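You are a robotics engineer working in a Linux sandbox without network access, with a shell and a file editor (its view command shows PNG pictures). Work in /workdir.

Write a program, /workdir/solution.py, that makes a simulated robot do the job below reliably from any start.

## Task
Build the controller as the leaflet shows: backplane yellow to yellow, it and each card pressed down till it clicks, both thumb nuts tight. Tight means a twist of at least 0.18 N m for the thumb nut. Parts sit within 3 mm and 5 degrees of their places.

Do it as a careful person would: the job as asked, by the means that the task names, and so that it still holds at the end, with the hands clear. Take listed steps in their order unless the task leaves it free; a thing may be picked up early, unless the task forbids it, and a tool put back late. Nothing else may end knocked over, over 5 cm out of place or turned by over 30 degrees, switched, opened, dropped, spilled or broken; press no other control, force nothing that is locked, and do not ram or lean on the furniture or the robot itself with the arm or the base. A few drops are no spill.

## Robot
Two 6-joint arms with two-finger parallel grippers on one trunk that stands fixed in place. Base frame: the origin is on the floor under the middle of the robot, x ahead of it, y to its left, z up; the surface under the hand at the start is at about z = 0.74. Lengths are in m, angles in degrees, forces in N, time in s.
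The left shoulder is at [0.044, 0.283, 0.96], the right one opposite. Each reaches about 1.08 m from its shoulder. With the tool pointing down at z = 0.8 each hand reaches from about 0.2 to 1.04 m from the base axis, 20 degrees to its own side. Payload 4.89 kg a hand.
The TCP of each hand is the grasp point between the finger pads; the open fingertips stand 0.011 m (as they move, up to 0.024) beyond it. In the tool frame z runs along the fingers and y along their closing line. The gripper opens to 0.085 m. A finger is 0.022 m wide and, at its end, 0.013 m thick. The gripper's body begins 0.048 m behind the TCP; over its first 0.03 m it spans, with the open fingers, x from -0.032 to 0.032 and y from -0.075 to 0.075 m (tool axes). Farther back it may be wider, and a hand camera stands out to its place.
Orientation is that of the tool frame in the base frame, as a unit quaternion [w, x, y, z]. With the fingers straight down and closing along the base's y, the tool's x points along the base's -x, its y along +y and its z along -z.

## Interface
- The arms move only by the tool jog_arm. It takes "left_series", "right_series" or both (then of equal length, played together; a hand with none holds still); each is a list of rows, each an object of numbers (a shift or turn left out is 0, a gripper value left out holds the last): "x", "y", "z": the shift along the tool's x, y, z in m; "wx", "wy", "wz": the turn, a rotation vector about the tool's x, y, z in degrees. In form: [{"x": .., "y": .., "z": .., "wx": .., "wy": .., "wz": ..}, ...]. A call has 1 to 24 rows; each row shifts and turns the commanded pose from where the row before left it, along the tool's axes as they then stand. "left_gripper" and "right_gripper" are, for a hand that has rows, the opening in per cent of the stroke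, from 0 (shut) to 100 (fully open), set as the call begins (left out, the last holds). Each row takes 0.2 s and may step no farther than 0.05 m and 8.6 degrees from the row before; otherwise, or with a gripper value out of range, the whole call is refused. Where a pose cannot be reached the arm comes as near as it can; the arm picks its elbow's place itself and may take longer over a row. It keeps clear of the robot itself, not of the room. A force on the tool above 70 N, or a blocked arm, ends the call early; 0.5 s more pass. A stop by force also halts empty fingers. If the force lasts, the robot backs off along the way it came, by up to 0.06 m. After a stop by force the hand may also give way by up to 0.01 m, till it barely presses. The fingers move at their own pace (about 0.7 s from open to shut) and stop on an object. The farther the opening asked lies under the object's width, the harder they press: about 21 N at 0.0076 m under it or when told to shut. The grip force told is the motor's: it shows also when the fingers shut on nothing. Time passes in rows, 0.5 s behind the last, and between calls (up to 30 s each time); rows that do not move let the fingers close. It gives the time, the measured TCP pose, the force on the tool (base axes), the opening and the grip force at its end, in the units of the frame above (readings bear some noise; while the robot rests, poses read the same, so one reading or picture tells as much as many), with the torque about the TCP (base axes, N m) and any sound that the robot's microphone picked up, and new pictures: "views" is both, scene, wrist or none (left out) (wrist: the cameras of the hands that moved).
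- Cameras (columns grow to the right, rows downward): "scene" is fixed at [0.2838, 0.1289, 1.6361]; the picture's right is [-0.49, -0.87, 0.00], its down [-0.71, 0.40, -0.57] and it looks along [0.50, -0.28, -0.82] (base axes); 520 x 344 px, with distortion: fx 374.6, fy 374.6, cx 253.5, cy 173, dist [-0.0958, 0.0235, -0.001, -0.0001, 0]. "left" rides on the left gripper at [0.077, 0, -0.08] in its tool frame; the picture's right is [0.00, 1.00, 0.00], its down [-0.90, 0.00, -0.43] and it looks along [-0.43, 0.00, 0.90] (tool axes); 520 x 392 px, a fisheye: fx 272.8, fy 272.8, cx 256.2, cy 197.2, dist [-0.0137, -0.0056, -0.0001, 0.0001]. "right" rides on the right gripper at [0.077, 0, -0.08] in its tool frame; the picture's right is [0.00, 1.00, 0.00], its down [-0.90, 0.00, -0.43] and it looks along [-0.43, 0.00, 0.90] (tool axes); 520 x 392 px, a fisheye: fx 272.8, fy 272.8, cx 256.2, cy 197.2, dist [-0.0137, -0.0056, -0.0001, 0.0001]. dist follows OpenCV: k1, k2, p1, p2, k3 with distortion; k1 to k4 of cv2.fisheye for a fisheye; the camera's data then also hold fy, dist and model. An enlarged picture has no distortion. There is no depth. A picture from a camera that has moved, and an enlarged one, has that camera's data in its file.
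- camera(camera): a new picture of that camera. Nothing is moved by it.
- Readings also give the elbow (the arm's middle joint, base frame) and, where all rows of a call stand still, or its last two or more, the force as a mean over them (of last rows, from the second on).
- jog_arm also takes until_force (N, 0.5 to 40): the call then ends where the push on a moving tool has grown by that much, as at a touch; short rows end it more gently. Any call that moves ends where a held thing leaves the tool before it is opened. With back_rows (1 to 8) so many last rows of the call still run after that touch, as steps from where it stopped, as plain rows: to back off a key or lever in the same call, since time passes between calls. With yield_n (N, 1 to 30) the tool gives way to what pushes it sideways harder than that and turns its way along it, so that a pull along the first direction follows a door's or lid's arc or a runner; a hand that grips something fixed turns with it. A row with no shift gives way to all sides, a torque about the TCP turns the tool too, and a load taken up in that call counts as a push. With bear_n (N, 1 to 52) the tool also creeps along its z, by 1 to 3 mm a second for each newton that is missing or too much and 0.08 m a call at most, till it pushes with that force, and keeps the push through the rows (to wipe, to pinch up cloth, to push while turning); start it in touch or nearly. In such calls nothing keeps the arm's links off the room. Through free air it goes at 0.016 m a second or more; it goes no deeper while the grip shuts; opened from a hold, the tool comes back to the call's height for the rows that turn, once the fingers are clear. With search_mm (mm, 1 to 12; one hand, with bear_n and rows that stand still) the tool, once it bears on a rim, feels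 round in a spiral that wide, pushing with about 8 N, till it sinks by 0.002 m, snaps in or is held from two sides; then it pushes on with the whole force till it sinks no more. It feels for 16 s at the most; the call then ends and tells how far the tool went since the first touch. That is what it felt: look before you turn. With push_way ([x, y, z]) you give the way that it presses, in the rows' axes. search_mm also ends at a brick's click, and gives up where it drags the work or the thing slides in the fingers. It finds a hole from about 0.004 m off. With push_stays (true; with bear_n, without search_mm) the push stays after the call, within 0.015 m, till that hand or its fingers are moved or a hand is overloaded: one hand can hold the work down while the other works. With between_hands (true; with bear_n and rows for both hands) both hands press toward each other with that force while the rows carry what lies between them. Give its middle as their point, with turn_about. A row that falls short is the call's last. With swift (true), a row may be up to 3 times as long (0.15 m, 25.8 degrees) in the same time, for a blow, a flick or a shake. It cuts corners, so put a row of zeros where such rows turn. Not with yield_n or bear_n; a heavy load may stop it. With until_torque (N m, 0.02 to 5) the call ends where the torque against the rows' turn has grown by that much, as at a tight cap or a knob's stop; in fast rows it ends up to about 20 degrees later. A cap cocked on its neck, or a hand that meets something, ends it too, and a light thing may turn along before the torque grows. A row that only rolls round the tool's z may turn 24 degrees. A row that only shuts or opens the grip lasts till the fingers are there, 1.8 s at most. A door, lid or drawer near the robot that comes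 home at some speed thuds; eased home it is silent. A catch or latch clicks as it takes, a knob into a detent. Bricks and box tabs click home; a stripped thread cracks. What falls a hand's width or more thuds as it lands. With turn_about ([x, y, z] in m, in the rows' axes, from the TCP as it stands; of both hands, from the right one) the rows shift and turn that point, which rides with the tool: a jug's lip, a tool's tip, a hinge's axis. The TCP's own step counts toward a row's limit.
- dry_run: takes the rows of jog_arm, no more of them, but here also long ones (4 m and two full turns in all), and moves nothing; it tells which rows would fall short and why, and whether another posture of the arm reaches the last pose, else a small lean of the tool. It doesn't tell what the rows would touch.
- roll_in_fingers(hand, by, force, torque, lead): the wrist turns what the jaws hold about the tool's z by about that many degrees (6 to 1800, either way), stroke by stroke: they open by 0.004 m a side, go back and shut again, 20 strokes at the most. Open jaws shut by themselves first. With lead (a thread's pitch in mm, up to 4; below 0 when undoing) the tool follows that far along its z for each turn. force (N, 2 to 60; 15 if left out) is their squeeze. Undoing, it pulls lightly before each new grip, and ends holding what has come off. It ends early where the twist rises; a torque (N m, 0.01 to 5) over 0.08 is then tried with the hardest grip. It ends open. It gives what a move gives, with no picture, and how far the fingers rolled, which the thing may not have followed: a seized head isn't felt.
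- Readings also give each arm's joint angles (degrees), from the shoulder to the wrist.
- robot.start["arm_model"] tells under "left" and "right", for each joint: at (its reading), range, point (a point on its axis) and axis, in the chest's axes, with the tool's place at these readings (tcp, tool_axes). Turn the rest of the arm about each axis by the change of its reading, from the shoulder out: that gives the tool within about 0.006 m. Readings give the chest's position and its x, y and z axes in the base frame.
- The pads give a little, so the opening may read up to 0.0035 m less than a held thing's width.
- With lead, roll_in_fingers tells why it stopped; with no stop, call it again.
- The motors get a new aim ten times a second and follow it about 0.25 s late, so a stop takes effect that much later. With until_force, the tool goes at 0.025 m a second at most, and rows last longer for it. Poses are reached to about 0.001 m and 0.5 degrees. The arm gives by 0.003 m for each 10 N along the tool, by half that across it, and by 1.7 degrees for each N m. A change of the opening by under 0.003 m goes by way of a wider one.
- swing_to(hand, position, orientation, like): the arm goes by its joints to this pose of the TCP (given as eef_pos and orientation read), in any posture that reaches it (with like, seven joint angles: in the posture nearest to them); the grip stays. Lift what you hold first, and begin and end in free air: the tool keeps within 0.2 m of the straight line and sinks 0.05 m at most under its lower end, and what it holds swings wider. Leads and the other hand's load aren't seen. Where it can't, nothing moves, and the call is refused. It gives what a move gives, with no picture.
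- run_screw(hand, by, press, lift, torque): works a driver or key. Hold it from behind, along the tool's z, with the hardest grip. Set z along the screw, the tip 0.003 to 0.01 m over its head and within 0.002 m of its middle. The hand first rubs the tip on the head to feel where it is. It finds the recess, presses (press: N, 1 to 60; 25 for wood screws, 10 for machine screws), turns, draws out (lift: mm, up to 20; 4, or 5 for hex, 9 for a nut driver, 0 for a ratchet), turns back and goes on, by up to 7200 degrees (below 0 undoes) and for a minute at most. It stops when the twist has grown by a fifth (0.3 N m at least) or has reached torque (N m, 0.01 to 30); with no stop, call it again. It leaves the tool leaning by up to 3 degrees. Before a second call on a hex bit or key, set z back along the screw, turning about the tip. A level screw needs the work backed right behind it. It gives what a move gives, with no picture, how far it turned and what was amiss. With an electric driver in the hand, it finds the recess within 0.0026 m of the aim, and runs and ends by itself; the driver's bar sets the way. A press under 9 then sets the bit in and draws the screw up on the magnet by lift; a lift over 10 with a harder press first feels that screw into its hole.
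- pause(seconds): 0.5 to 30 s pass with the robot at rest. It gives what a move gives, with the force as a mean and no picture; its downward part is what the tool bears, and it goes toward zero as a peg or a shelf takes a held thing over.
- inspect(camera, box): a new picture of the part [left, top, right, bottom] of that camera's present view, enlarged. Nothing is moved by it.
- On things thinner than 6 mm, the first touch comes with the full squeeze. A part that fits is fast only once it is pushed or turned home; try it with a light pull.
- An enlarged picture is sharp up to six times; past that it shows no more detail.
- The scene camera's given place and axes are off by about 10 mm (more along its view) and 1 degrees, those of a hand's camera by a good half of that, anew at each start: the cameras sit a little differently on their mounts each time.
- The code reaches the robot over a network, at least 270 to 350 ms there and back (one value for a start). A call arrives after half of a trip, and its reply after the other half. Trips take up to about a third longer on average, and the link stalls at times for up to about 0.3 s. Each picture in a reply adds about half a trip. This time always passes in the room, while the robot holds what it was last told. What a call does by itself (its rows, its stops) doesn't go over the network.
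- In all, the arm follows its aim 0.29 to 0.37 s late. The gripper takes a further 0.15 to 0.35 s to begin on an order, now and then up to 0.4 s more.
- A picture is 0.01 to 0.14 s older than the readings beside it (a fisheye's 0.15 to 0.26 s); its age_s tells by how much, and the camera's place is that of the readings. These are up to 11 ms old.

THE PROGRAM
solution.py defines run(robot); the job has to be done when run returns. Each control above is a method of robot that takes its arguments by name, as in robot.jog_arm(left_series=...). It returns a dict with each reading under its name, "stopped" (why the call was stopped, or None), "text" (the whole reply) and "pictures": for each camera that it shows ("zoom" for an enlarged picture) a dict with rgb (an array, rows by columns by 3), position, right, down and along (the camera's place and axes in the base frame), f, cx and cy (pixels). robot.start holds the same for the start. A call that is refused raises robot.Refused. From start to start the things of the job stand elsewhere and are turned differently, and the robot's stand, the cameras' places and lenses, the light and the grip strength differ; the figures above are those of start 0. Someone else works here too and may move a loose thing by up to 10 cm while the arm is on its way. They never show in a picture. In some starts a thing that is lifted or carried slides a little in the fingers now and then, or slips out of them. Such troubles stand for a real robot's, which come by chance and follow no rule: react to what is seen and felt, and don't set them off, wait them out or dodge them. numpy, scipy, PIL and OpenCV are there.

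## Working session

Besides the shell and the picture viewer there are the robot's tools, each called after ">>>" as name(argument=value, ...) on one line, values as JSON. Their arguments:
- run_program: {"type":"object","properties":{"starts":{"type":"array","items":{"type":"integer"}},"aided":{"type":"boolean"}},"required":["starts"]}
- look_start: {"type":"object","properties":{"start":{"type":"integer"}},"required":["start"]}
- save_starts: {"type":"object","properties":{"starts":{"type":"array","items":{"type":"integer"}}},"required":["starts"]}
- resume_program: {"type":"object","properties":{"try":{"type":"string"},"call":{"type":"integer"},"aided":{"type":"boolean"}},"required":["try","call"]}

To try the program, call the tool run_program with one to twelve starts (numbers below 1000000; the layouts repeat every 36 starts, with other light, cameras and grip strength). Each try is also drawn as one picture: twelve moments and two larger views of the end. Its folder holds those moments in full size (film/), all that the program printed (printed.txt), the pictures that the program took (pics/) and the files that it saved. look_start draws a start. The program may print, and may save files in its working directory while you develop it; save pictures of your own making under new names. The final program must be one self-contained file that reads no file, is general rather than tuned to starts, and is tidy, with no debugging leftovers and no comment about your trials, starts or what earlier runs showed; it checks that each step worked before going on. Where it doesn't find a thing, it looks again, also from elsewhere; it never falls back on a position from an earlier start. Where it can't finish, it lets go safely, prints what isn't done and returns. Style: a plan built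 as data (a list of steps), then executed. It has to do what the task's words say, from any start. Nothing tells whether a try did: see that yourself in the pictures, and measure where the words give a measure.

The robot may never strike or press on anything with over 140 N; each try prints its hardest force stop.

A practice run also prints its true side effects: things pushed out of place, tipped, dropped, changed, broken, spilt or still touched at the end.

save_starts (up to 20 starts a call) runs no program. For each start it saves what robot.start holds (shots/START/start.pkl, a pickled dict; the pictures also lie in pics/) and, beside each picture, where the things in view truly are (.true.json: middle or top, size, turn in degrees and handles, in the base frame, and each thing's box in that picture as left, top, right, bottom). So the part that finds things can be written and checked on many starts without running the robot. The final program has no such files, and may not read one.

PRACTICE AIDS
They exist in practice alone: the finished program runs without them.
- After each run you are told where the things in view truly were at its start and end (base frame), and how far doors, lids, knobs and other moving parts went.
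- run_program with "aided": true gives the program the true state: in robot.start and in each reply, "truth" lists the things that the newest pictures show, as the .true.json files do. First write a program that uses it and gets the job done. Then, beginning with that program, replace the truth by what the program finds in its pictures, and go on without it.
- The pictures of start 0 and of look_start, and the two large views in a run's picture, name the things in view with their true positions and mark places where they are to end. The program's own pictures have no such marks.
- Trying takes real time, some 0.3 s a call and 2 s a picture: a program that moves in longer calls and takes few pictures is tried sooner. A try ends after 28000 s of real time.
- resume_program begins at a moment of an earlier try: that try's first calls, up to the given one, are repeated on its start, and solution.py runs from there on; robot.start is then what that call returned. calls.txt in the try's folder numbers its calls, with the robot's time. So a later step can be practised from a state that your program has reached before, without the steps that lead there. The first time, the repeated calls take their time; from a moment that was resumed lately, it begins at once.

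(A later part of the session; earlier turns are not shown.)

```bash
cd /workdir && cat src/g_planner.py src/e_planning.py && cat dev/t_255.py && cat dev/plan_all.py
```

```text
# ---------------------------------------------------------------- choosing moves

@dataclass
class Move:
    """Takes a thing to a goal: to "install" it, "park" it in a slot, "lay" it down, "drag" it or "rake" it."""
    manner: str
    thing: Thing
    grip: Grip
    goal: np.ndarray = None


class Planner:
    """Chooses the arm, the grip and, where a part cannot go straight to its seat, the moves that come first."""

    def __init__(self, bench):
        self.bench, self.caution = bench, 0
        self.grip = None        # the one in use
        self.failed = []        # tool poses at which a grip has failed

    @contextlib.contextmanager
    def supposing(self, thing, place, without=()):
        before = thing.pose, self.bench.things
        thing.pose, self.bench.things = place, [other for other in self.bench.things if other not in without]
        try:
            yield
        finally:
            thing.pose, self.bench.things = before

    # ---- grips

    def efforts(self, grips, places, things, leaving=False):
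        """How hard it is to take, or leave, a thing at each of the places with each of the grips."""
        places, columns = np.array(places), [np.zeros((len(places), 0))]
        for (side, hold), group in itertools.groupby(grips, lambda grip: (grip.side, grip.hold)):
            T = places[:, None] @ np.array([grip.grasp for grip in group])
            margin = np.repeat(self.caution * (places[:, 2, 3] < TABLE + 3), T.shape[1])
            columns.append(hardship(side, T.reshape(-1, 4, 4), hold, hold.release if leaving else hold.opening,
                                    things, self.caution, margin).reshape(T.shape[:2]))
        return np.hstack(columns) + [grip.effort for grip in grips]

    def usable(self, holds, places, things, leaving=False):
        """The grips that serve at one of the places, each with its effort there."""
        grips = [grip for hold in holds for grip in hold.grips]
        efforts = self.efforts(grips, places, things, leaving).min(0)
        return [replace(grip, effort=effort) for grip, effort in zip(grips, efforts) if effort < np.inf]

    def takes(self, part, things=None):
        """The grips by which the part can be taken where it is. One that has failed counts as harder."""
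        if isinstance(part.holder, Arm):
            return [replace(self.grip, grasp=inv(part.pose))]
        holds = part.step.holds + (part.step.spare_holds if part in self.bench.astray() else ())
        grips = self.usable(holds, [part.place], things or self.bench.others(part))
        failures = [sum(norm(offset(T, part.place @ grip.grasp)) < 14 for T in self.failed) for grip in grips]
        return [replace(grip, effort=grip.effort + 40 * count) for grip, count in zip(grips, failures)]

    def easiest(self, manner, thing, grips, goals, things, extra=0.0):
        """The easiest move with one of the grips to one of the goals, each of which may cost extra."""
        extra = np.broadcast_to(extra, len(goals))
        goals, extra = np.array(goals)[extra < np.inf], extra[extra < np.inf]
        if not (grips and len(goals)):
            return None
        drop = thing.step.drop if manner == "install" else HOLDER_DROP if manner == "park" else 0
        efforts = self.efforts(grips, raised(goals, drop), things, leaving=True) + extra[:, None]
        goal, grip = np.unravel_index(efforts.argmin(), efforts.shape)
        return Move(manner, thing, grips[grip], goals[goal]) if efforts.min() < np.inf else None

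    def seating(self, part, holds, goals):
        """The grips that can put the part into one of these seats or slots."""
        return self.usable([hold for hold in holds if hold.seats], raised(np.array(goals), part.step.drop),
                           self.bench.others(part), leaving=True)

    def later(self, part):
        """The things that will be around when the part's turn comes."""
        bench, earlier = self.bench, self.bench.parts[:self.bench.parts.index(part)]
        if part.shape in (BAR, NUT):
            return bench.others(part, *earlier) + [Thing("cage", FULL_CAGE, bench.cage.pose)]
        return bench.others(part)

    # ---- moves of a part

    def route(self, part, things=None):
        """The move that takes the part straight to its seat."""
        grips = [grip for grip in self.takes(part, things) if grip.hold.seats]
        return self.easiest("install", part, grips, self.bench.seats(part), self.bench.others(part))

    def parking(self, part, suits=lambda place: True):
        """The move that stands the part in a slot from which it can go straight to its seat."""
        places, things = [place for _, place in self.bench.slots(part) if suits(place)], self.bench.others(part)
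        if not places:
            return None
        onward = self.efforts(self.seating(part, part.step.holds, self.bench.seats(part)), places, things)
        crowded = clearance(part.shape.boxes, np.array(places), [thing for thing in things if thing.step]) < 5
        extra = onward.min(1, initial=np.inf) + 0.03 * lengths((places - part.place)[:, :3, 3])
        return self.easiest("park", part, [grip for grip in self.takes(part) if grip.hold.seats], places, things,
                            np.where(crowded, np.inf, extra))

    def clearing(self, part):
        """The move that takes a neighbour to another slot, so that the fallen part can be gripped."""
        for other in self.bench.to_do() if not self.takes(part) else ():
            rest = self.bench.others(part, other)
            move = other.holder and self.takes(part, rest) and self.parking(
                other, lambda place: self.takes(part, rest + [Thing(other.name, other.shape, place)]))
            if move:
                return move
        return None

    def free_places(self, part, things):
        """The poses in which the part can lie on the free table, the handiest first."""
        room, middles = inland(self.bench.table & (heights(things) == 0)), BENCH[::6, ::6].reshape(-1, 2)
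        reach = np.min([lengths(middles - shoulder[:2]) for shoulder in SHOULDER.values()], 0)
        effort = lengths(middles - part.place[:2, 3]) + 4 * np.maximum(0, reach - 820)
        efforts, places = [], []
        for lying, yaw in itertools.product(part.step.attitudes, ALL_ROUND[::6 if part.shape is NUT else 1]):
            T = grounded(part.shape, pose(yaw=yaw) @ lying @ pose(*-part.shape.middle))
            free = room[cells(middles[:, None] + apply(T, footprint(part.shape))[:, :2])].min(1)
            fine = (free > 24) & (reach < 900)
            efforts.append((effort + 12 * np.maximum(0, 55 - free))[fine])
            places.append(placed(np.pad(middles[fine], ((0, 0), (0, 1)))) @ T)
        return np.concatenate(places)[np.argsort(np.concatenate(efforts))]

    def staging(self, part, track=()):
        """The move that lays the part on a free spot from which it can go on, off the track of the cage."""
        bench, things = self.bench, self.bench.others(part) + list(track)
        grips = easiest_few(self.takes(part), 24)
        with self.supposing(bench.cage, track[0].pose if track else bench.cage.pose):
            goals = [*bench.seats(part), *(place for _, place in bench.slots(part))]
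            holds = part.step.spare_holds if part.step.drop else part.step.holds
            onward = [grip for grip in self.seating(part, holds, goals)
                      if tilt_of(np.array(part.step.attitudes) @ grip.grasp).max() > 117]
            later = self.later(part)
        places = self.free_places(part, things) if grips and onward else ()
        for first in range(0, min(len(places), 4000), 250):
            some = places[first:first + 250]
            extra = self.efforts(onward, some, later).min(1) + 0.03 * np.arange(len(some))
            move = self.easiest("lay", part, grips, some, things, extra)
            if move:
                return move
        return None

    def spreading(self, part):
        """The move that sets a fallen part down in the open, as near as may be to the way in which it should lie."""
        things, shape = self.bench.others(part), part.shape
        ups = np.r_[LINES, -LINES]
        wrong = np.degrees(np.arccos(np.max([ups @ lying[2, :3] for lying in part.step.attitudes], 0).clip(-1, 1)))
        tilted = [grounded(shape, turn(*rotation_between(up, (0, 0, 1))) @ pose(*-shape.middle)) for up in ups]
        spots_free = [apply(place, shape.middle)[:2] for place in self.free_places(part, things)[:900:150]]
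        goals = [pose(*spot, 0, yaw) @ T for spot in spots_free for yaw in range(0, 360, 45) for T in tilted]
        grips = sorted(self.takes(part), key=lambda grip: grip.effort)
        return self.easiest("lay", part, grips[::len(grips) // 24 + 1], goals, things,
                            np.tile(3 * wrong, len(goals) // len(ups)))

    def raking(self, part):
        """The move that pulls the bar across the table, with the open fingers behind it, to where it can be gripped.

        The hand may right itself and slide along the bar; the goal tells where the bar would be if it went along.
        """
        things, onward = self.bench.others(part), [grip for hold in part.step.holds for grip in hold.grips]
        for way, hold in BEHIND_BAR.items() if part.shape is BAR else ():
            pulls = np.array([(skew * far, way * far, 0)
                              for far in range(20, 160, 12) for skew in (0, 0.2, -0.2, 0.4, -0.4)])
            shares = np.array([(0.5, 0.5, 0), (1, 1, 0), (0, 1, 0)])[:, None]
            room = clearance(BAR.boxes, part.pose @ placed(pulls * shares), things).min(0)
            pulls, room = pulls[room > 6], room[room > 6]
            goals = part.pose @ placed(pulls)
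            for grip in easiest_few(self.usable([hold], [part.pose], things), 1):
                extra = self.efforts(onward, goals, things).min(1) + 0.1 * lengths(pulls * (3, 1, 0)) - 2 * room
                alike = [end for end in hold.grips
                         if end.side == grip.side and end.grasp[:3, 1] @ grip.grasp[:3, 1] > 0]
                move = self.easiest("rake", part, alike, goals @ pose(y=way * RAKE_GAP), things, extra)
                if move:
                    return Move("rake", part, grip, move.goal @ move.grip.grasp @ inv(grip.grasp))
        return None

    # ---- moves of the cage

    def accessible(self, part):
        """Whether a loose part can be got at, now or in its turn."""
        return (part not in self.bench.things or self.takes(part) or self.takes(part, self.later(part))
                or self.raking(part))

    def reachable(self, part):
        """Whether the part can be got into its seat with the cage where it is."""
        if part.holder:
            return self.route(part)
        return self.seating(part, part.step.holds, self.bench.seats(part)) and self.accessible(part)

    def out_of_reach(self, likely=None):
        parts = sorted(self.bench.to_do(), key=lambda part: part is not likely)
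        return next((part for part in parts if not self.reachable(part)), None)

    def dragging(self):
        """The next move toward a place of the cage that serves: its drag, or that of a part out of its way."""
        bench, cage, loose = self.bench, self.bench.cage, self.bench.loose()
        with self.supposing(cage, raised(cage.pose, -500)):
            if not all(map(self.accessible, loose)):
                return None
        fixed = [thing for thing in bench.others(cage, *loose) if thing.holder is not cage]
        solid, grips = block(cage), self.usable(BY_RAIL, [cage.pose], bench.others(cage))
        least, likely = min(8.0, clearance(solid.shape.boxes, cage.pose, fixed) - 1), None
        shifts = itertools.product(range(-160, 161, 20), range(-160, 161, 20), [0], [0], [0], (0, 25, -25, 50, -50))
        shifts = sorted(shifts, key=lambda shift: norm(shift[:2]) + 4 * abs(shift[5]))[1:]
        for overhang, shift in itertools.product((-10, 25), np.array(shifts)) if grips else ():
            places = np.array([nudged(cage.pose, shift * share) for share in (1, 0.75, 0.5, 0.25, 0.1)])
            if (not bench.table[cells(apply(places[0], footprint(CAGE, overhang)))].all()
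                    or clearance(solid.shape.boxes, places, fixed).min() < least):
                continue
            track = [replace(solid, pose=place) for place in places]
            blocking = [part for part in loose if clearance(part.shape.boxes, part.pose, track)
                        < min(18, clearance(part.shape.boxes, part.pose, [solid]) - 1)]
            with self.supposing(cage, places[0], without=blocking):
                likely = self.out_of_reach(likely)
            move = not likely and self.easiest("drag", cage, grips, places[:1], fixed)
            move = move and all(map(self.takes, blocking)) and (self.staging(blocking[0], track) if blocking else move)
            if move:
                return move
        return None

    # ---- what comes next

    def preparation(self):
        """The next move that has to be made before the cage is filled, if any. If it can, it leaves reach to spare."""
        for self.caution in (4, 0):
            if self.out_of_reach():
                move = self.dragging()
            else:
                awkward = [part for part in self.bench.loose() if not self.route(part, self.later(part))]
                move = next(filter(None, (self.staging(part) or self.raking(part) for part in awkward)), None)
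            if move or not self.out_of_reach():
                break
        self.caution = 0
        return move

    def rescue(self):
        """The move that sees to a part that is still held or has fallen, if one can be made yet."""
        bench = self.bench
        held = [part for part in bench.parts if isinstance(part.holder, Arm)]
        for part in held or bench.astray():
            direct = part is bench.to_do()[0] and not held and self.route(part)
            move = direct or self.parking(part) or self.staging(part) or self.spreading(part) or self.clearing(part)
            if move:
                return move
        return None

    def next_move(self):
        """The next move for the first part of the plan that is not yet in the cage."""
        first = self.bench.to_do()[0]
        return (first is self.bench.parts[0] and self.preparation() or self.route(first) or self.parking(first)
                or not first.holder and (self.staging(first) or self.raking(first)) or self.dragging())


def easiest_few(grips, count):
    limit = sorted(grip.effort for grip in grips)[:count][-1:]
    return [grip for grip in grips if grip.effort <= limit[0]]


# ---------------------------------------------------------------- room to move

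HOVER, FAR = 25.0, 30.0
BENCH_TOP = Thing("table", Shape([box(2000, 2000, (-50, 0))], spacing=4000), pose(z=TABLE))
JOINT = box(56, 56, 56)


def apart(boxes, others, frames):
    """For each frame, how far each of the other boxes lies from each of the boxes, along the boxes' axes."""
    middles = (frames[:, :3, :3] @ others.mean(1).T + frames[:, :3, 3:])[:, :, None]
    spans = (np.abs(frames[:, :3, :3]) @ np.ptp(others, axis=1).T / 2)[:, :, None]
    return (np.abs(middles - boxes.mean(1).T[..., None]) - spans - np.ptp(boxes, axis=1).T[..., None] / 2).max(1)


def gap(boxes, others, frames):
    """The least distance between two sets of boxes, of which the second lies in each of the frames."""
    return np.maximum(apart(boxes, others, frames), apart(others, boxes, inv(frames)).transpose(0, 2, 1)).min((1, 2))


def clearance(boxes, frames, things):
    """How far the things are from the boxes in each of the frames; FAR at the most."""
    back, hull = inv(frames.reshape(-1, 4, 4)), np.array([[boxes[:, 0].min(0), boxes[:, 1].max(0)]])
    least = np.full(len(back), FAR)
    for thing in things:
        places = back @ thing.place
        near = np.flatnonzero(gap(hull, thing.shape.bounds[None], places) < least)
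        for some in np.array_split(near, len(near) // 500 + 1) if len(near) else ():
            least[some] = np.minimum(least[some], gap(boxes, thing.shape.boxes, places[some]))
    return least.reshape(frames.shape[:-2])


def finger_boxes(width, opening):
    """The room that the fingers take as they shut from an opening to a width."""
    inner, outer, tip = width / 2, opening / 2, fingertip(width)
    return np.array(mirrored("y", box(7, (inner, outer + 7), (tip - 4, tip)),
                             box(11, (inner, outer + 13), (tip - 38, tip - 4))))


def hand_boxes(opening):
    inner, tip = opening / 2, fingertip(opening)
    return np.array([box(20, inner + 20, (-50, tip - 34)), box(15, inner + 38, (-50, tip - 42)),
                     box(20, 64 + opening / 7, (-120, -42)), box(38, 45, (-240, -48)),
                     box((-56, 102), 25, (-125, -72))])


def wrist_points(side, T):
    """The middles of cubes whose bottoms lie as low as the wrist's joints and the thinner links behind them."""
    wrist, knuckle, end, elbow = posture(side, T).joints
    links = np.stack([(knuckle + end) / 2, end, 0.8 * end + 0.2 * elbow]) + (0, 0, 12)
    return np.stack([wrist, knuckle, *links], -2)


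def strain(side, T, caution):
    """How near the arm is to its limits; infinite past them."""
    arm, lean = posture(side, T), 180 - tilt_of(T)
    roll = np.abs(arm.roll)
    effort = 0.25 * np.maximum(0, 45 - arm.spare) + 0.2 * np.maximum(0, roll - 140) + 0.01 * roll + 0.5 * lean
    return np.where((arm.spare > 6 + caution) & (roll < 172.5 - caution / 4) & (lean < 62), effort, np.inf)


def hardship(side, T, hold, opening, things, caution, margin):
    """How hard it is to come to each of the tool poses and to leave it, with that margin to the things."""
    effort = strain(side, T, caution)

    def add(cost):
        left = effort < np.inf
        effort[left] += cost(T[left], margin[left])

    def cramp(room, least):
        return np.where(room > least, 2 * np.maximum(0, 7 - room), np.inf)

    fingers, hand, solid = finger_boxes(hold.width, opening), hand_boxes(opening), things + [BENCH_TOP]
    add(lambda T, _: np.maximum(strain(side, backed(T, HOVER), caution), strain(side, raised(T, hold.rise), caution))
        - strain(side, T, caution))
    add(lambda T, _: np.where(clearance(fingers, T, [BENCH_TOP]) > 0.4, 0, np.inf))
    add(lambda T, more: cramp(clearance(hand, T, solid), 3 + more))
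    add(lambda T, more: cramp(clearance(fingers, T, things), 1 + more))
    add(lambda T, _: cramp(clearance(JOINT[None], placed(wrist_points(side, T)), solid).min(1), 8))
    add(lambda T, _: cramp(clearance(np.r_[fingers, hand], backed(T, HOVER), things), 1))
    return effort


def cells(points):
    """The indices of these points in the maps of the bench."""
    index = np.rint((points[..., :2] - BENCH[0, 0]) / CELL).astype(int)
    return tuple(np.moveaxis(np.clip(index, 0, np.array(BENCH.shape[:2]) - 1), -1, 0))


def heights(things, margin=0):
    """A map of the things' tops, widened by the margin. It is 0 where there are none."""
    tops = np.zeros(BENCH.shape[:2], np.float32)
    solids = [apply(thing.place, corners(b)) for thing in things for b in thing.shape.boxes]
    for points in sorted(solids, key=lambda points: points[:, 2].max()):
        cv2.fillConvexPoly(tops, cv2.convexHull(np.c_[cells(points)[::-1]].astype(np.int32)), points[:, 2].max())
    return cv2.dilate(tops, disc(2 * margin / CELL))


def inland(mask):
    """How far each cell lies within a mask of the bench."""
    return cv2.distanceTransform(mask.astype(np.uint8), cv2.DIST_L2, 3) * CELL


def skimming(side, way, points, relief, wall, slope):
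    """The way lifted till these points of the tool pass over the relief, and drawn into reach and off the wall."""
    lowest, rows = way[:, 2, 3].copy(), np.arange(len(way))
    for _ in range(60):
        joints = (wrist_points(side, way)[:, :, None] + corners(JOINT) * [0.7, 0.7, 1]).reshape(len(way), -1, 3)
        body = np.concatenate([points @ way[:, :3, :3].transpose(0, 2, 1) + way[:, None, :3, 3], joints], 1)
        least = np.maximum(lowest, way[:, 2, 3] + (relief[cells(body)] - body[..., 2]).max(1))
        lift = (least - slope * np.maximum(0, np.abs(rows[:, None] - rows) - 0.5)).max(1) - way[:, 2, 3]
        way[:, 2, 3] += lift
        beyond = np.maximum(0, 6 - posture(side, way).spare)
        stuck = (beyond > 0) | (wall[cells(body)] > body[..., 2] + lift[:, None]).any(1)
        if not stuck.any():
            break
        back = SHOULDER[side][:2] - way[stuck, :2, 3]
        way[stuck, :2, 3] += back * ((4 + beyond[stuck] / 2) / lengths(back))[:, None]
    return [*way, raised(way[-1], least[-1] - way[-1, 2, 3])]
exec(open('/workdir/dev/whyr.py').read().split("ims=[]")[0])
def scene():
    b=start_bench(3)
    b.cage.pose=pose(874,-214,740,-93)
    for p in b.parts[:6]: p.pose=pose(p.step.x,0,p.step.z);p.holder=b.cage
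    b.parts[10].pose=pose(768,-139,740);b.parts[11].pose=pose(697,205,740)
    return b
def start_bench(n):
    b=bench_of(n);d=pickle.load(open(f'/workdir/dev/map{n}.pkl','rb'))
    b.table=d[0];b.wall=[Thing('wall',Shape([x for x in w if x[0,0]<1167],spacing=400),pose(z=TABLE)) for w in d[1]]
    return b
def view(n):
    j=json.load(open(f'/workdir/runs/038_start255/pics/{n}_zoom.json'));j['rgb']=cv2.imread(f'/workdir/runs/038_start255/pics/{n}_zoom.png')[:,:,::-1]
    a=FakeArm('left');read=pose(*np.multiply(j["position"],1000));read[:3,:3]=np.transpose([j["right"],j["down"],j["along"]]);a.T=read@inv(MOUNT)
    a.table_colour=np.array([150,165,150.],np.float32);v=View(a,j);v.raw=j['rgb'];return v
b=scene();card=b.parts[6];card.holder=None
V=[view(n) for n in (508,510,512,514,517)]
fit(V,{b.rack:(5,5,5,1,1,1)},[b.rack],(20,14,10,7,5,4,3,2,2));true=pose(790,49,740,-90)
print(b.rack.pose)
card.pose=pose(790,29,750)@pose(yaw=-3)@turn(y=-86)@pose(z=-43.3)
card.pose=b.rack.pose@inv(true)@card.pose
fit(V,{card:ANYHOW},[b.rack,card],(20,14,10,7,5,4,3,2,2))
mont([draw(v,[b.rack,card],[b.rack,card]) for v in V[:2]],'/workdir/v/a.png',2)
card.pose=true@inv(b.rack.pose)@card.pose;b.rack.pose=true
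print(card.pose,apply(card.pose,card.shape.middle));pickle.dump(card.pose,open('/tmp/c255.pkl','wb'))
p=Planner(b);print('takes',len(p.takes(card)));stages(card,b.others(card),card.step.holds+card.step.spare_holds)
exec(open('/workdir/dev/off.py').read())
import os
def prepared(n):
    b=bench_of(n);f=f'/workdir/dev/map{n}.pkl'
    if os.path.exists(f):
        m=pickle.load(open(f,'rb'));b.table=m['table'];b.wall=[Thing('wall',Shape([x for x in w if x[0,0]<1167],spacing=400),pose(z=TABLE)) for w in m['wall']]
    else:
        x,y=b.rack.pose[:2,3];b.table=(BENCH[...,0]>x-150)&(BENCH[...,1]<y+280)&(BENCH[...,1]>y-900)
        b.wall=[Thing('wall',Shape([box((x+290+k,x+600),(-400,150),(0,t)) for k,t in ((-4,50),(25,130),(70,270))],spacing=400),pose(z=TABLE))];b.table&=heights(b.wall)==0
    return b
def desc(m):
    T=m.thing.place@m.grip.grasp;lean=round(180-tilt_of(T))
    return f"{m.grip.side[0]}{lean or ''}"
def simulate(n,b=None):
    b=b or prepared(n);p=Planner(b);t0=time.time();out=[];was=[];im=None
    for k in range(30):
        if not b.to_do(): break
        m=p.rescue() or p.next_move()
        if not m: out.append('NONE '+b.to_do()[0].name);break
        t=m.thing
        if m.manner=='install':
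            if im is None: im=mapim(b,n,was)
            out.append(desc(m));t.pose,t.holder=m.goal,None;t.hand_to(b.cage)
            if t.step.top:
                if not p.usable([Hold([t.step.top], ALONG_X + ALONG_Y, 35, (0, 0, 0), 25)],[t.place],b.others(t)): out[-1]+='!'
            continue
        old=t.place.copy();pl=((m.goal-old)@m.grip.grasp)[:2,3];was.append(block(t));d=pl if m.manner=='rake' else (m.goal-t.place)[:2,3]
        out.append(f"[{m.manner} {t.name.split()[-1]} {desc(m)} {d.round()}{' turn %d'%wrap(yaw_of(m.goal)-yaw_of(t.place)) if m.manner=='drag' else ''}]")
        t.pose,t.holder=m.goal.copy(),None
        if m.manner=='rake': t.pose=pose(*pl*(1-5/norm(pl)))@old
        if m.manner=='park': b.straighten(t)
    print(n,' '.join(out),f'{time.time()-t0:.0f}s',flush=True);cv2.imwrite(f'/tmp/p{n:02}.png',mapim(b,n,was) if im is None else im)
if __name__=='__main__':
    for n in eval(sys.argv[1]): simulate(n)
```

```bash
cd /workdir && cat src/b_shapes.py src/c_arm.py; ls runs | tail -30
```

```text
# ---------------------------------------------------------------- shapes

def box(x, y, z):
    """A box from three ranges; a single number stands for a range to both sides."""
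    return np.array([np.sort([-r, r] if np.isscalar(r) else r) for r in (x, y, z)], float).T


def mirrored(axis, *boxes):
    flip = np.where(np.arange(3) == "xy".index(axis), -1, 1)
    return [*boxes, *(np.sort(b * flip, axis=0) for b in boxes)]


def shifted(boxes, xs):
    return [b + [x, 0, 0] for x in xs for b in boxes]


def ring(x, z, radius, count=12):
    angles = np.linspace(0, 2 * np.pi, count + 1)
    points = np.c_[x + radius * np.cos(angles), radius * np.sin(angles), np.full(count + 1, z)]
    return list(zip(points, points[1:]))


def corners(b):
    return np.array(list(itertools.product(*b.T)))


def outline(boxes):
    return [(c[i], c[i | bit]) for c in map(corners, boxes) for i in range(8) for bit in (1, 2, 4) if not i & bit]


def dotted(lines, spacing):
    """The lines cut into short pieces."""
    pieces = []
    for a, b in np.array(lines, float):
        count = max(1, round(norm(b - a) / spacing))
        pieces += [a + np.outer([k + 0.12, k + 0.88], b - a) / count for k in range(count)]
    return np.array(pieces)


def hidden(points, eye, boxes):
    """Which of the points the boxes hide from the eye."""
    rays = (eye - points).T
    rays = 1 / np.where(np.abs(rays) < 1e-9, 1e-9, rays)[:, None]
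    low, high = ((boxes[:, k].T[..., None] + inset - points.T[:, None]) * rays for k, inset in ((0, 0.15), (1, -0.15)))
    enter, leave = np.minimum(low, high).max(0), np.maximum(low, high).min(0)
    return ((enter < leave) & (leave > 0) & (enter < 1)).any(0)


def spots(xs, ys, z):
    return [(x, y, z) for x in xs for y in ys]


class Shape:
    """Solid boxes, and the pieces of edge and coloured spots by which they are recognised."""

    def __init__(self, boxes, lines=None, spacing=8.0, **colours):
        self.boxes = np.array(boxes)
        self.pieces = dotted(outline(boxes) if lines is None else lines, spacing)
        self.colours = {colour: np.array(points, float) for colour, points in colours.items()}
        self.bounds = np.array([self.boxes[:, 0].min(0), self.boxes[:, 1].max(0)])
        self.middle = self.bounds.mean(0)

    def holding(self, part, slot, *colours):
        """This shape with a part that stands in one of its slots."""
        shift = [slot, 0, HOLDER_FLOOR]
        both = Shape(np.r_[self.boxes, part.boxes + shift], **self.colours,
                     **{colour: part.colours[colour] + shift for colour in colours})
        both.pieces = np.r_[self.pieces, part.pieces + shift]
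        return both


@dataclass(eq=False)
class Thing:
    """A thing in the room. Its pose is given in the frame of the arm or thing that holds it, else in the base's."""
    name: str
    shape: Shape
    pose: np.ndarray = None
    holder: object = None
    step: object = None

    @property
    def place(self):
        return self.holder.place @ self.pose if self.holder else self.pose

    @property
    def pivot(self):
        """The frame, given in its own, along and about which it may be out of place."""
        return inv(self.pose) @ PAD_MIDDLE if isinstance(self.holder, Arm) else pose(*self.shape.middle)

    def twisted(self, v):
        return self.pose @ self.pivot @ twist(v) @ inv(self.pivot)

    def hand_to(self, holder):
        self.pose, self.holder = inv(holder.place) @ self.place if holder else self.place, holder


# Each part's origin is the middle of its underside. In the finished controller all parts lie as
# the cage does: x along it, away from its yellow end.
CARD_SLOTS = (-98, -70, -42, -14, 14, 42)
FAN_SLOT, FILTER_SLOT, STUD = 78, 104, 124
RACK_SLOTS, STAND_SLOTS = (-85, -51, -17, 17, 51, 85), (25, -25)
HOLDER_FLOOR, HOLDER_ENTRY, HOLDER_DROP = 5, 32, 13


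def cage_shape():
    frame = [box(130, 58, (0.5, 6.5)), *mirrored("y", box(130, (54, 58), (45.3, 57))),
             *mirrored("x", box((118.3, 130), 54, (6.5, 57)), box((118.3, 130), 10.7, (57, 101.3))),
             *shifted(mirrored("y", box(4.6, (46.4, 53.8), (6.5, 58.2))), CARD_SLOTS + (FAN_SLOT, FILTER_SLOT)),
             box((-116.8, -113), 45, (6.5, 12)), box((56, 60), 45, (6.5, 12)),
             *mirrored("y", box((-113, 56), (41.1, 45), (6.5, 12)))]
    marks = [((x + side, -58, 57), (x + side, -54, 57)) for x in CARD_SLOTS for side in (-9, 9)]
    return Shape(frame + shifted([box(3, 3, (101, 118))], (-STUD, STUD)), outline(frame) + marks,
                 yellow=spots([-124], [-45, -35, -25, 25, 35, 45], 57))


def holder_shape(length, slots):
    guides = shifted(mirrored("y", box(4.8, (46, 53.8), (4.2, 39))), slots)
    return Shape([box(length, 56, (0, 4.2)), *mirrored("y", box(11.4, (56, 77.3), (0, 2))), *guides],
                 dark=spots([5 - length, 0, length - 5], [-45, -20, 20, 45], 4.2), white=spots([-7, 7], [-72, 72], 2))


def card_shape(colour, parts_depth):
    board, handle = box(0.9, 49.8, (8.5, 73)), box(5.8, 23.6, (69.7, 86.6))
    tab, parts = box(0.9, (-35, 22.5), (0, 8.5)), box((0.9, parts_depth), 33, (17, 56))
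    coloured = (spots([0], [-16, -8, 0, 8, 16], 86.6) + spots([-5.8], [-12, -6, 0, 6, 12], 80)
                + spots([-0.9, 0.9], [-42, 42], 30) + spots([-0.9, 0.9], [-42, 42], 64))
    return Shape([handle, board, tab, parts], outline([handle, board]), 5.0, **{colour: coloured})


def cassette_shape(thickness, colour):
    handle, body = box(min(thickness, 5.9), 23.5, (79.2, 93.4)), box(thickness, 43.8, (0, 79.2))
    coloured = (spots([0], [-16, 0, 16], 93.4) + spots([0], [-35, 35], 79.2)
                + spots([-thickness, thickness], [-40, 40], 10) + spots([-thickness, thickness], [-40, 40], 55))
    return Shape([handle, body, *mirrored("y", box(0.8, (43.8, 50), (2, 69.5)))], spacing=5.0, **{colour: coloured})


def backplane_shape():
    solid = [box(83.8, 41, (0, 1.6)), *shifted([box(5.3, (-38.4, 26.4), (1.6, 11.2))], range(-70, 71, 28))]
    slots = [((x + side, -34, 11.2), (x + side, 22, 11.2)) for x in range(-70, 71, 28) for side in (-1.5, 1.5)]
    return Shape(solid, outline(solid) + slots, yellow=spots([-80], range(-30, 31, 15), 1.6),
                 green=spots(range(-56, 57, 28), [-25, 0, 35], 1.6))


def bar_shape():
    solid = [box(135, 8.9, (0, 9.7))]
    return Shape(solid, outline(solid) + ring(-STUD, 9.7, 3.9, 8) + ring(STUD, 9.7, 3.9, 8),
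                 even=spots(range(-105, 106, 15), [0], 9.7), bare=spots(range(-120, 121, 20), [-26, 26], 0))


def nut_shape():
    wheel = [box(x, y, (5, 13.6)) for x, y in ((12.2, 4.5), (4.5, 12.2), (9.1, 9.1))]
    rings = [ring(0, z, *size) for z, *size in ((13.6, 13.4, 16), (5, 13.4, 16), (13.6, 3.5, 8), (0, 6.5), (0, 3.5, 8))]
    return Shape(wheel + [box(4.4, 4.4, (0, 5))], sum(rings, []),
                 yellow=[point for z in (13.6, 5) for point, _ in ring(0, z, 9.5, 6)])


def pads_shape():
    """The pads of the open fingers and the rim of the palm, in the tool frame."""
    lines = np.array([((11, 49.2, -26.4), (11, 49.2, 7)), ((11, 44.1, -26.4), (11, 44.1, 7)),
                      ((-11, 42.7, -24.4), (-11, 42.7, 7)), ((-7, 42.7, 11.1), (7, 42.7, 11.1)),
                      ((8.7, 44.2, 10.6), (8.7, 49.2, 10.6)), ((11, 44.5, -26.4), (11, 49.7, -26.4)),
                      ((15, 10, -52.1), (15, 19, -52.1))])
    return Shape([box(1, 1, (-200, -199))], [*lines, *(lines * [1, -1, 1])], 4.0)


CAGE, BACKPLANE, BAR, NUT, PADS = cage_shape(), backplane_shape(), bar_shape(), nut_shape(), pads_shape()
RACK, STAND = holder_shape(102, RACK_SLOTS), holder_shape(50, STAND_SLOTS)
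FAN, FILTER = cassette_shape(8.8, "dark"), cassette_shape(3.9, "orange")
CARDS = {colour: card_shape(colour, depth)
         for colour, depth in (("red", 12), ("blue", 4), ("white", 4), ("green", 4), ("yellow", 11))}
LOADED_RACK = functools.reduce(lambda rack, slot: rack.holding(CARDS["blue"], slot), RACK_SLOTS, RACK)
LOADED_STAND = STAND.holding(FAN, STAND_SLOTS[0]).holding(FILTER, STAND_SLOTS[1], "orange")
FULL_CAGE = Shape([box(130, 58, (0, 60)), box(110, 50, (60, 90)), box(135, 24, (90, 112))])


def hand_in_view(opening):
    """Boxes that cover what the fingers and the palm hide from the hand's own camera."""
    inner, tip = opening / 2 + 0.3, fingertip(opening)
    return np.array(mirrored("y", box(12, (inner, inner + 7.5), (-20, tip + 1)),
                             box(12, (inner + 7, inner + 14), (-20, tip - 4)),
                             box(19, (inner - 0.12 * opening, inner + 42), (-80, tip - 38)))
                    + [box(16, 45, (-80, -51))])


# ---------------------------------------------------------------- arms

SHOULDER = {"left": np.array([60.0, 420, 960]), "right": np.array([60.0, -420, 960])}
UPPER_ARM, FOREARM, WRIST_SIDE, WRIST_LINK, HAND_LENGTH = 425.0, 392.0, 134.0, 100.0, 242.0
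STROKE = 85.0
STILL = [{"x": 0.0}] * 2


def fingertip(opening):
    """How far the fingertips stand beyond the TCP."""
    return float(np.interp(opening, [0, 15, 26, 38, 51, 68, 85], [24, 24, 23.6, 22.7, 21.1, 17, 10.7]))


@dataclass
class Posture:
    """Where the arm's links lie, with the elbow up, for a pose of the tool or for each of many."""
    heading: np.ndarray
    spare: np.ndarray
    roll: np.ndarray
    joints: tuple


def posture(side, T):
    inward = 1 if side == "right" else -1
    wrist = T[..., :3, 3] - HAND_LENGTH * T[..., :3, 2]
    away = wrist - SHOULDER[side]
    heading = np.arctan2(away[..., 1], away[..., 0]) - inward * np.arcsin(
        np.minimum(1, WRIST_SIDE / lengths(away[..., :2])))
    across = np.stack([-np.sin(heading), np.cos(heading), 0 * heading], -1)
    link = np.cross(T[..., :3, 2], across)
    link /= np.maximum(lengths(link), 1e-9)[..., None]
    knuckle = wrist - WRIST_LINK * link
    end = knuckle - inward * WRIST_SIDE * across
    span = end - SHOULDER[side]
    reach = lengths(span)[..., None]
    along = np.minimum(UPPER_ARM, (UPPER_ARM ** 2 - FOREARM ** 2 + reach ** 2) / (2 * reach))
    elbow = SHOULDER[side] + (span * along + np.cross(span, across) * np.sqrt(UPPER_ARM ** 2 - along ** 2)) / reach
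    roll = np.arctan2(-(link * T[..., :3, 1]).sum(-1), -(link * T[..., :3, 0]).sum(-1))
    spare = np.minimum(UPPER_ARM + FOREARM - reach, reach - 230)[..., 0]
    return Posture(np.degrees(heading), spare, np.degrees(roll), (wrist, knuckle, end, elbow))


def lean_and_yaw(side, T):
    """A tool pose as a yaw within the wrist's range, and a lean from the vertical that turns with it."""
    lean = rotation_between((0, 0, -1), T[:3, 2])
    yaw = yaw_of(turn(*-lean) @ T @ DOWN)
    arm = posture(side, T)
    near = arm.heading + arm.roll
    return np.r_[apply(pose(yaw=-yaw), lean), near + wrap(yaw - near)]


def between(side, A, B, step):
    """Poses from A to B that never take the wrist through the end of its range."""
    a, b = lean_and_yaw(side, A), lean_and_yaw(side, B)
    count = int(np.ceil(max(norm(B[:3, 3] - A[:3, 3]) / step, norm(b - a) / 7.5, 1e-6)))
    poses = []
    for share in np.arange(1, count + 1) / count:
        v = a + (b - a) * share
        poses.append(pose(*A[:3, 3] + (B[:3, 3] - A[:3, 3]) * share, v[3]) @ turn(*v[:3]) @ DOWN)
    return poses


class Arm:
    """One arm. Its moves are relative, so a Kalman filter keeps track of the commanded pose."""

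    READING = np.diag([1.0] * 3 + [0.18 ** 2] * 3)

    def __init__(self, robot, side, sounds):
        self.robot, self.side, self.sounds = robot, side, sounds
        self.reply = robot.start
        self.mount, self.table_colour, self.pinch = MOUNT, None, 0.0
        self.resync()

    def read(self, name):
        return np.array(self.reply[f"{self.side}_{name}"], float)

    @property
    def place(self):
        return self.T

    @property
    def measured(self):
        w, x, y, z = self.read("orientation")
        T = pose(*self.read("eef_pos") * 1000)
        T[:3, :3] = Rotation.from_quat([x, y, z, w]).as_matrix()
        return T

    @property
    def width(self):
        return float(self.read("width")) * 1000

    @property
    def force(self):
        return self.read("ft_force")

    @property
    def touch(self):
        """A point on the line along which the force on the tool acts."""
        return self.T[:3, 3] + 1000 * np.cross(self.force, self.read("wrist_torque")) / max(1, norm(self.force) ** 2)

    @property
    def dropped(self):
        return self.width < self.pinch / 2

    def resync(self):
        self.T, self.doubt, self.seen_at = self.measured, self.READING.copy(), self.measured

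    def advance(self, T):
        x, y, z = np.radians(T[:3, 3] - self.T[:3, 3])
        F = np.eye(6)
        F[:3, 3:] = [[0, z, -y], [-z, 0, x], [y, -x, 0]]
        self.T, self.doubt = T, F @ self.doubt @ F.T + self.READING * 1e-3

    def correct(self, pace):
        """Takes in the newest reading, if it is a fresh one of an unloaded arm. After a quick move it counts less."""
        if norm(self.force) > 3.5 or norm(offset(self.seen_at, self.measured)) < 8:
            return
        self.seen_at = self.measured
        error = offset(self.T, self.measured)
        if norm(error[:3]) > 5 + pace / 4 or norm(error[3:]) > 1.5:
            return self.resync()
        gain = self.doubt @ inv(self.doubt + self.READING + np.diag([(pace / 12) ** 2] * 3 + [0] * 3))
        self.T, self.doubt = nudged(self.T, gain @ error), self.doubt - gain @ self.doubt

    def listen(self, reply):
        self.sounds.update(re.findall(r"\w+", " ".join(re.findall(r"heard: (.*)", reply["text"]))))
        return reply

    def take(self, reply):
        self.reply = self.listen(reply)
        return reply

    def jog(self, rows, opening=None, **options):
        options[f"{self.side}_series"] = rows
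        if opening is not None:
            options[f"{self.side}_gripper"] = float(np.clip(opening / STROKE * 100, 0, 100))
        return self.take(self.robot.jog_arm(**options))

    def follow(self, poses, opening=None, **options):
        """Goes through the poses, one a row. Tells whether it got to the last."""
        steps = [untwist(inv(A) @ B) for A, B in zip([self.T] + poses, poses)]
        pace = max(norm(v[:3]) + 4 * norm(v[3:]) for v in steps)
        while steps:
            chunk, steps = steps[:24], steps[24:]
            rows = [dict(zip(("x", "y", "z", "wx", "wy", "wz"), map(float, np.r_[v[:3] / 1000, v[3:]])))
                    for v in chunk]
            track = list(itertools.accumulate(map(twist, chunk), np.matmul, initial=self.T))
            reply = self.jog(rows, opening, **options)
            stop = reply["stopped"] or ""
            if self.dropped:
                self.resync()
                raise Trouble("the part slipped out of the fingers")
            if "as was asked" in stop and "row's line" in stop:
                row = int(re.search(r"row (\d+)", stop).group(1))
                self.stop_between(track[max(0, row - 3)], track[row])
                return False
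            if stop or "out of reach" in reply["text"]:
                self.resync()
                raise Trouble(f"the {self.side} arm was held up ({stop or 'out of reach'})")
            self.advance(track[-1])
        self.correct(pace)
        return True

    def stop_between(self, A, B):
        way = offset(A, B)
        length = norm(way[:3])
        if length < 0.1:
            return self.resync()
        line = np.r_[way[:3] / length, 0, 0, 0]
        self.advance(nudged(A, way * (offset(A, self.measured) @ line) / length))
        self.doubt += np.outer(line, line) * 1.0

    def move(self, *targets, step=48.0, angle=8.4, rest=1, opening=None, **options):
        poses = [self.T]
        for target in targets:
            start, way = poses[-1], offset(poses[-1], target)
            count = int(np.ceil(max(norm(way[:3]) / step, norm(way[3:]) / angle, 1e-6)))
            poses += [nudged(start, way * k / count) for k in range(1, count + 1)]
        return self.follow(poses[1:] + [poses[-1]] * rest, opening, **options)

    def feel(self, target, force, step, rest=0):
        """Moves slowly toward the target. Tells whether it met something on the way."""
        return not self.move(target, step=step, angle=2.0, rest=rest, until_force=force)

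    def grip(self, opening):
        self.pinch = 0.0
        self.jog(STILL, opening)
036_start231
036_start232
036_start233
036_start234
036_start235
036_start236
037_start226
037_start229
037_start236
037_start237
037_start238
037_start239
037_start240
037_start241
037_start242
037_start243
037_start244
037_start245
038_start246
038_start247
038_start248
038_start249
038_start250
038_start251
038_start252
038_start253
038_start254
038_start255
038_start256
038_start257
```

```bash
cd /workdir && ls runs/038_start249 && cat runs/038_start249/printed.txt && wc -l runs/038_start249/calls.txt && tail -130 runs/038_start249/calls.txt | cut -c1-200
```

```text
calls.txt
film
film.png
pics
printed.txt
solution.py
Trouble: the part slipped out of the fingers.
Trouble: the part slipped out of the fingers.
Trouble: the part slipped out of the fingers.
Not done: 1 of the latches not heard to click
567 runs/038_start249/calls.txt
438 1166.4 s jog_arm
439 1168.2 s jog_arm
440 1170.6 s jog_arm
441 1171.8 s jog_arm
442 1173.8 s jog_arm
443 1175.8 s jog_arm
444 1177.3 s jog_arm
445 1179.1 s jog_arm
446 1181.5 s jog_arm
447 1184.1 s jog_arm
448 1185.8 s jog_arm
449 1187.7 s jog_arm
450 1189.5 s jog_arm
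451 1191.2 s jog_arm
452 1193.0 s jog_arm
453 1194.8 s jog_arm
454 1196.7 s jog_arm
455 1198.3 s jog_arm
456 1201.7 s jog_arm
457 1202.1 s inspect
458 1204.6 s jog_arm
459 1210.4 s jog_arm
460 1211.7 s jog_arm
461 1212.0 s inspect
462 1214.0 s jog_arm
463 1217.4 s jog_arm
464 1219.4 s jog_arm
465 1221.2 s jog_arm
466 1226.5 s jog_arm
467 1228.6 s jog_arm
468 1229.0 s inspect
469 1232.7 s jog_arm
470 1235.7 s jog_arm
471 1236.9 s jog_arm
472 1240.3 s jog_arm
473 1242.1 s jog_arm
474 1243.8 s jog_arm
475 1245.6 s jog_arm
476 1247.4 s jog_arm
477 1249.2 s jog_arm
478 1251.0 s jog_arm
479 1252.4 s jog_arm
480 1254.2 s jog_arm
481 1256.1 s jog_arm
482 1257.9 s jog_arm
483 1259.6 s jog_arm
484 1261.5 s jog_arm
485 1263.2 s jog_arm
486 1265.7 s jog_arm
487 1267.7 s jog_arm
488 1268.0 s inspect
489 1272.7 s jog_arm
490 1277.0 s jog_arm
491 1277.3 s inspect
492 1279.9 s jog_arm
493 1285.7 s jog_arm
494 1286.8 s jog_arm
495 1287.2 s inspect
496 1289.1 s jog_arm
497 1292.4 s jog_arm
498 1294.4 s jog_arm
499 1296.3 s jog_arm
500 1297.7 s jog_arm
501 1300.9 s jog_arm
502 1303.1 s jog_arm
503 1303.5 s inspect
504 1306.2 s jog_arm
505 1308.4 s jog_arm
506 1310.2 s jog_arm
507 1312.0 s jog_arm
508 1313.8 s jog_arm
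509 1315.6 s jog_arm
510 1317.5 s jog_arm
511 1319.2 s jog_arm
512 1320.8 s jog_arm
513 1322.7 s jog_arm
514 1324.4 s jog_arm
515 1326.2 s jog_arm
516 1328.0 s jog_arm
517 1329.9 s jog_arm
518 1331.7 s jog_arm
519 1332.9 s jog_arm
520 1336.3 s jog_arm
521 1338.7 s jog_arm
522 1340.0 s jog_arm
523 1403.9 s roll_in_fingers
524 1466.5 s roll_in_fingers
525 1488.2 s roll_in_fingers
526 1490.2 s jog_arm
527 1492.2 s jog_arm
528 1494.8 s jog_arm
529 1498.1 s jog_arm
530 1498.6 s inspect
531 1501.1 s jog_arm
532 1506.9 s jog_arm
533 1508.0 s jog_arm
534 1508.5 s inspect
535 1510.3 s jog_arm
536 1514.0 s jog_arm
537 1515.8 s jog_arm
538 1517.6 s jog_arm
539 1519.0 s jog_arm
540 1522.2 s jog_arm
541 1524.4 s jog_arm
542 1524.8 s inspect
543 1527.4 s jog_arm
544 1529.8 s jog_arm
545 1531.6 s jog_arm
546 1533.4 s jog_arm
547 1535.2 s jog_arm
548 1537.0 s jog_arm
549 1538.8 s jog_arm
550 1540.6 s jog_arm
551 1542.0 s jog_arm
552 1543.8 s jog_arm
553 1545.6 s jog_arm
554 1547.5 s jog_arm
555 1549.2 s jog_arm
556 1551.0 s jog_arm
557 1552.8 s jog_arm
558 1556.2 s jog_arm
559 1558.6 s jog_arm
560 1560.0 s jog_arm
561 1623.1 s roll_in_fingers
562 1686.4 s roll_in_fingers
563 1708.6 s roll_in_fingers
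564 1710.5 s jog_arm
565 1712.5 s jog_arm
566 1714.0 s jog_arm
567 1717.6 s jog_arm
```

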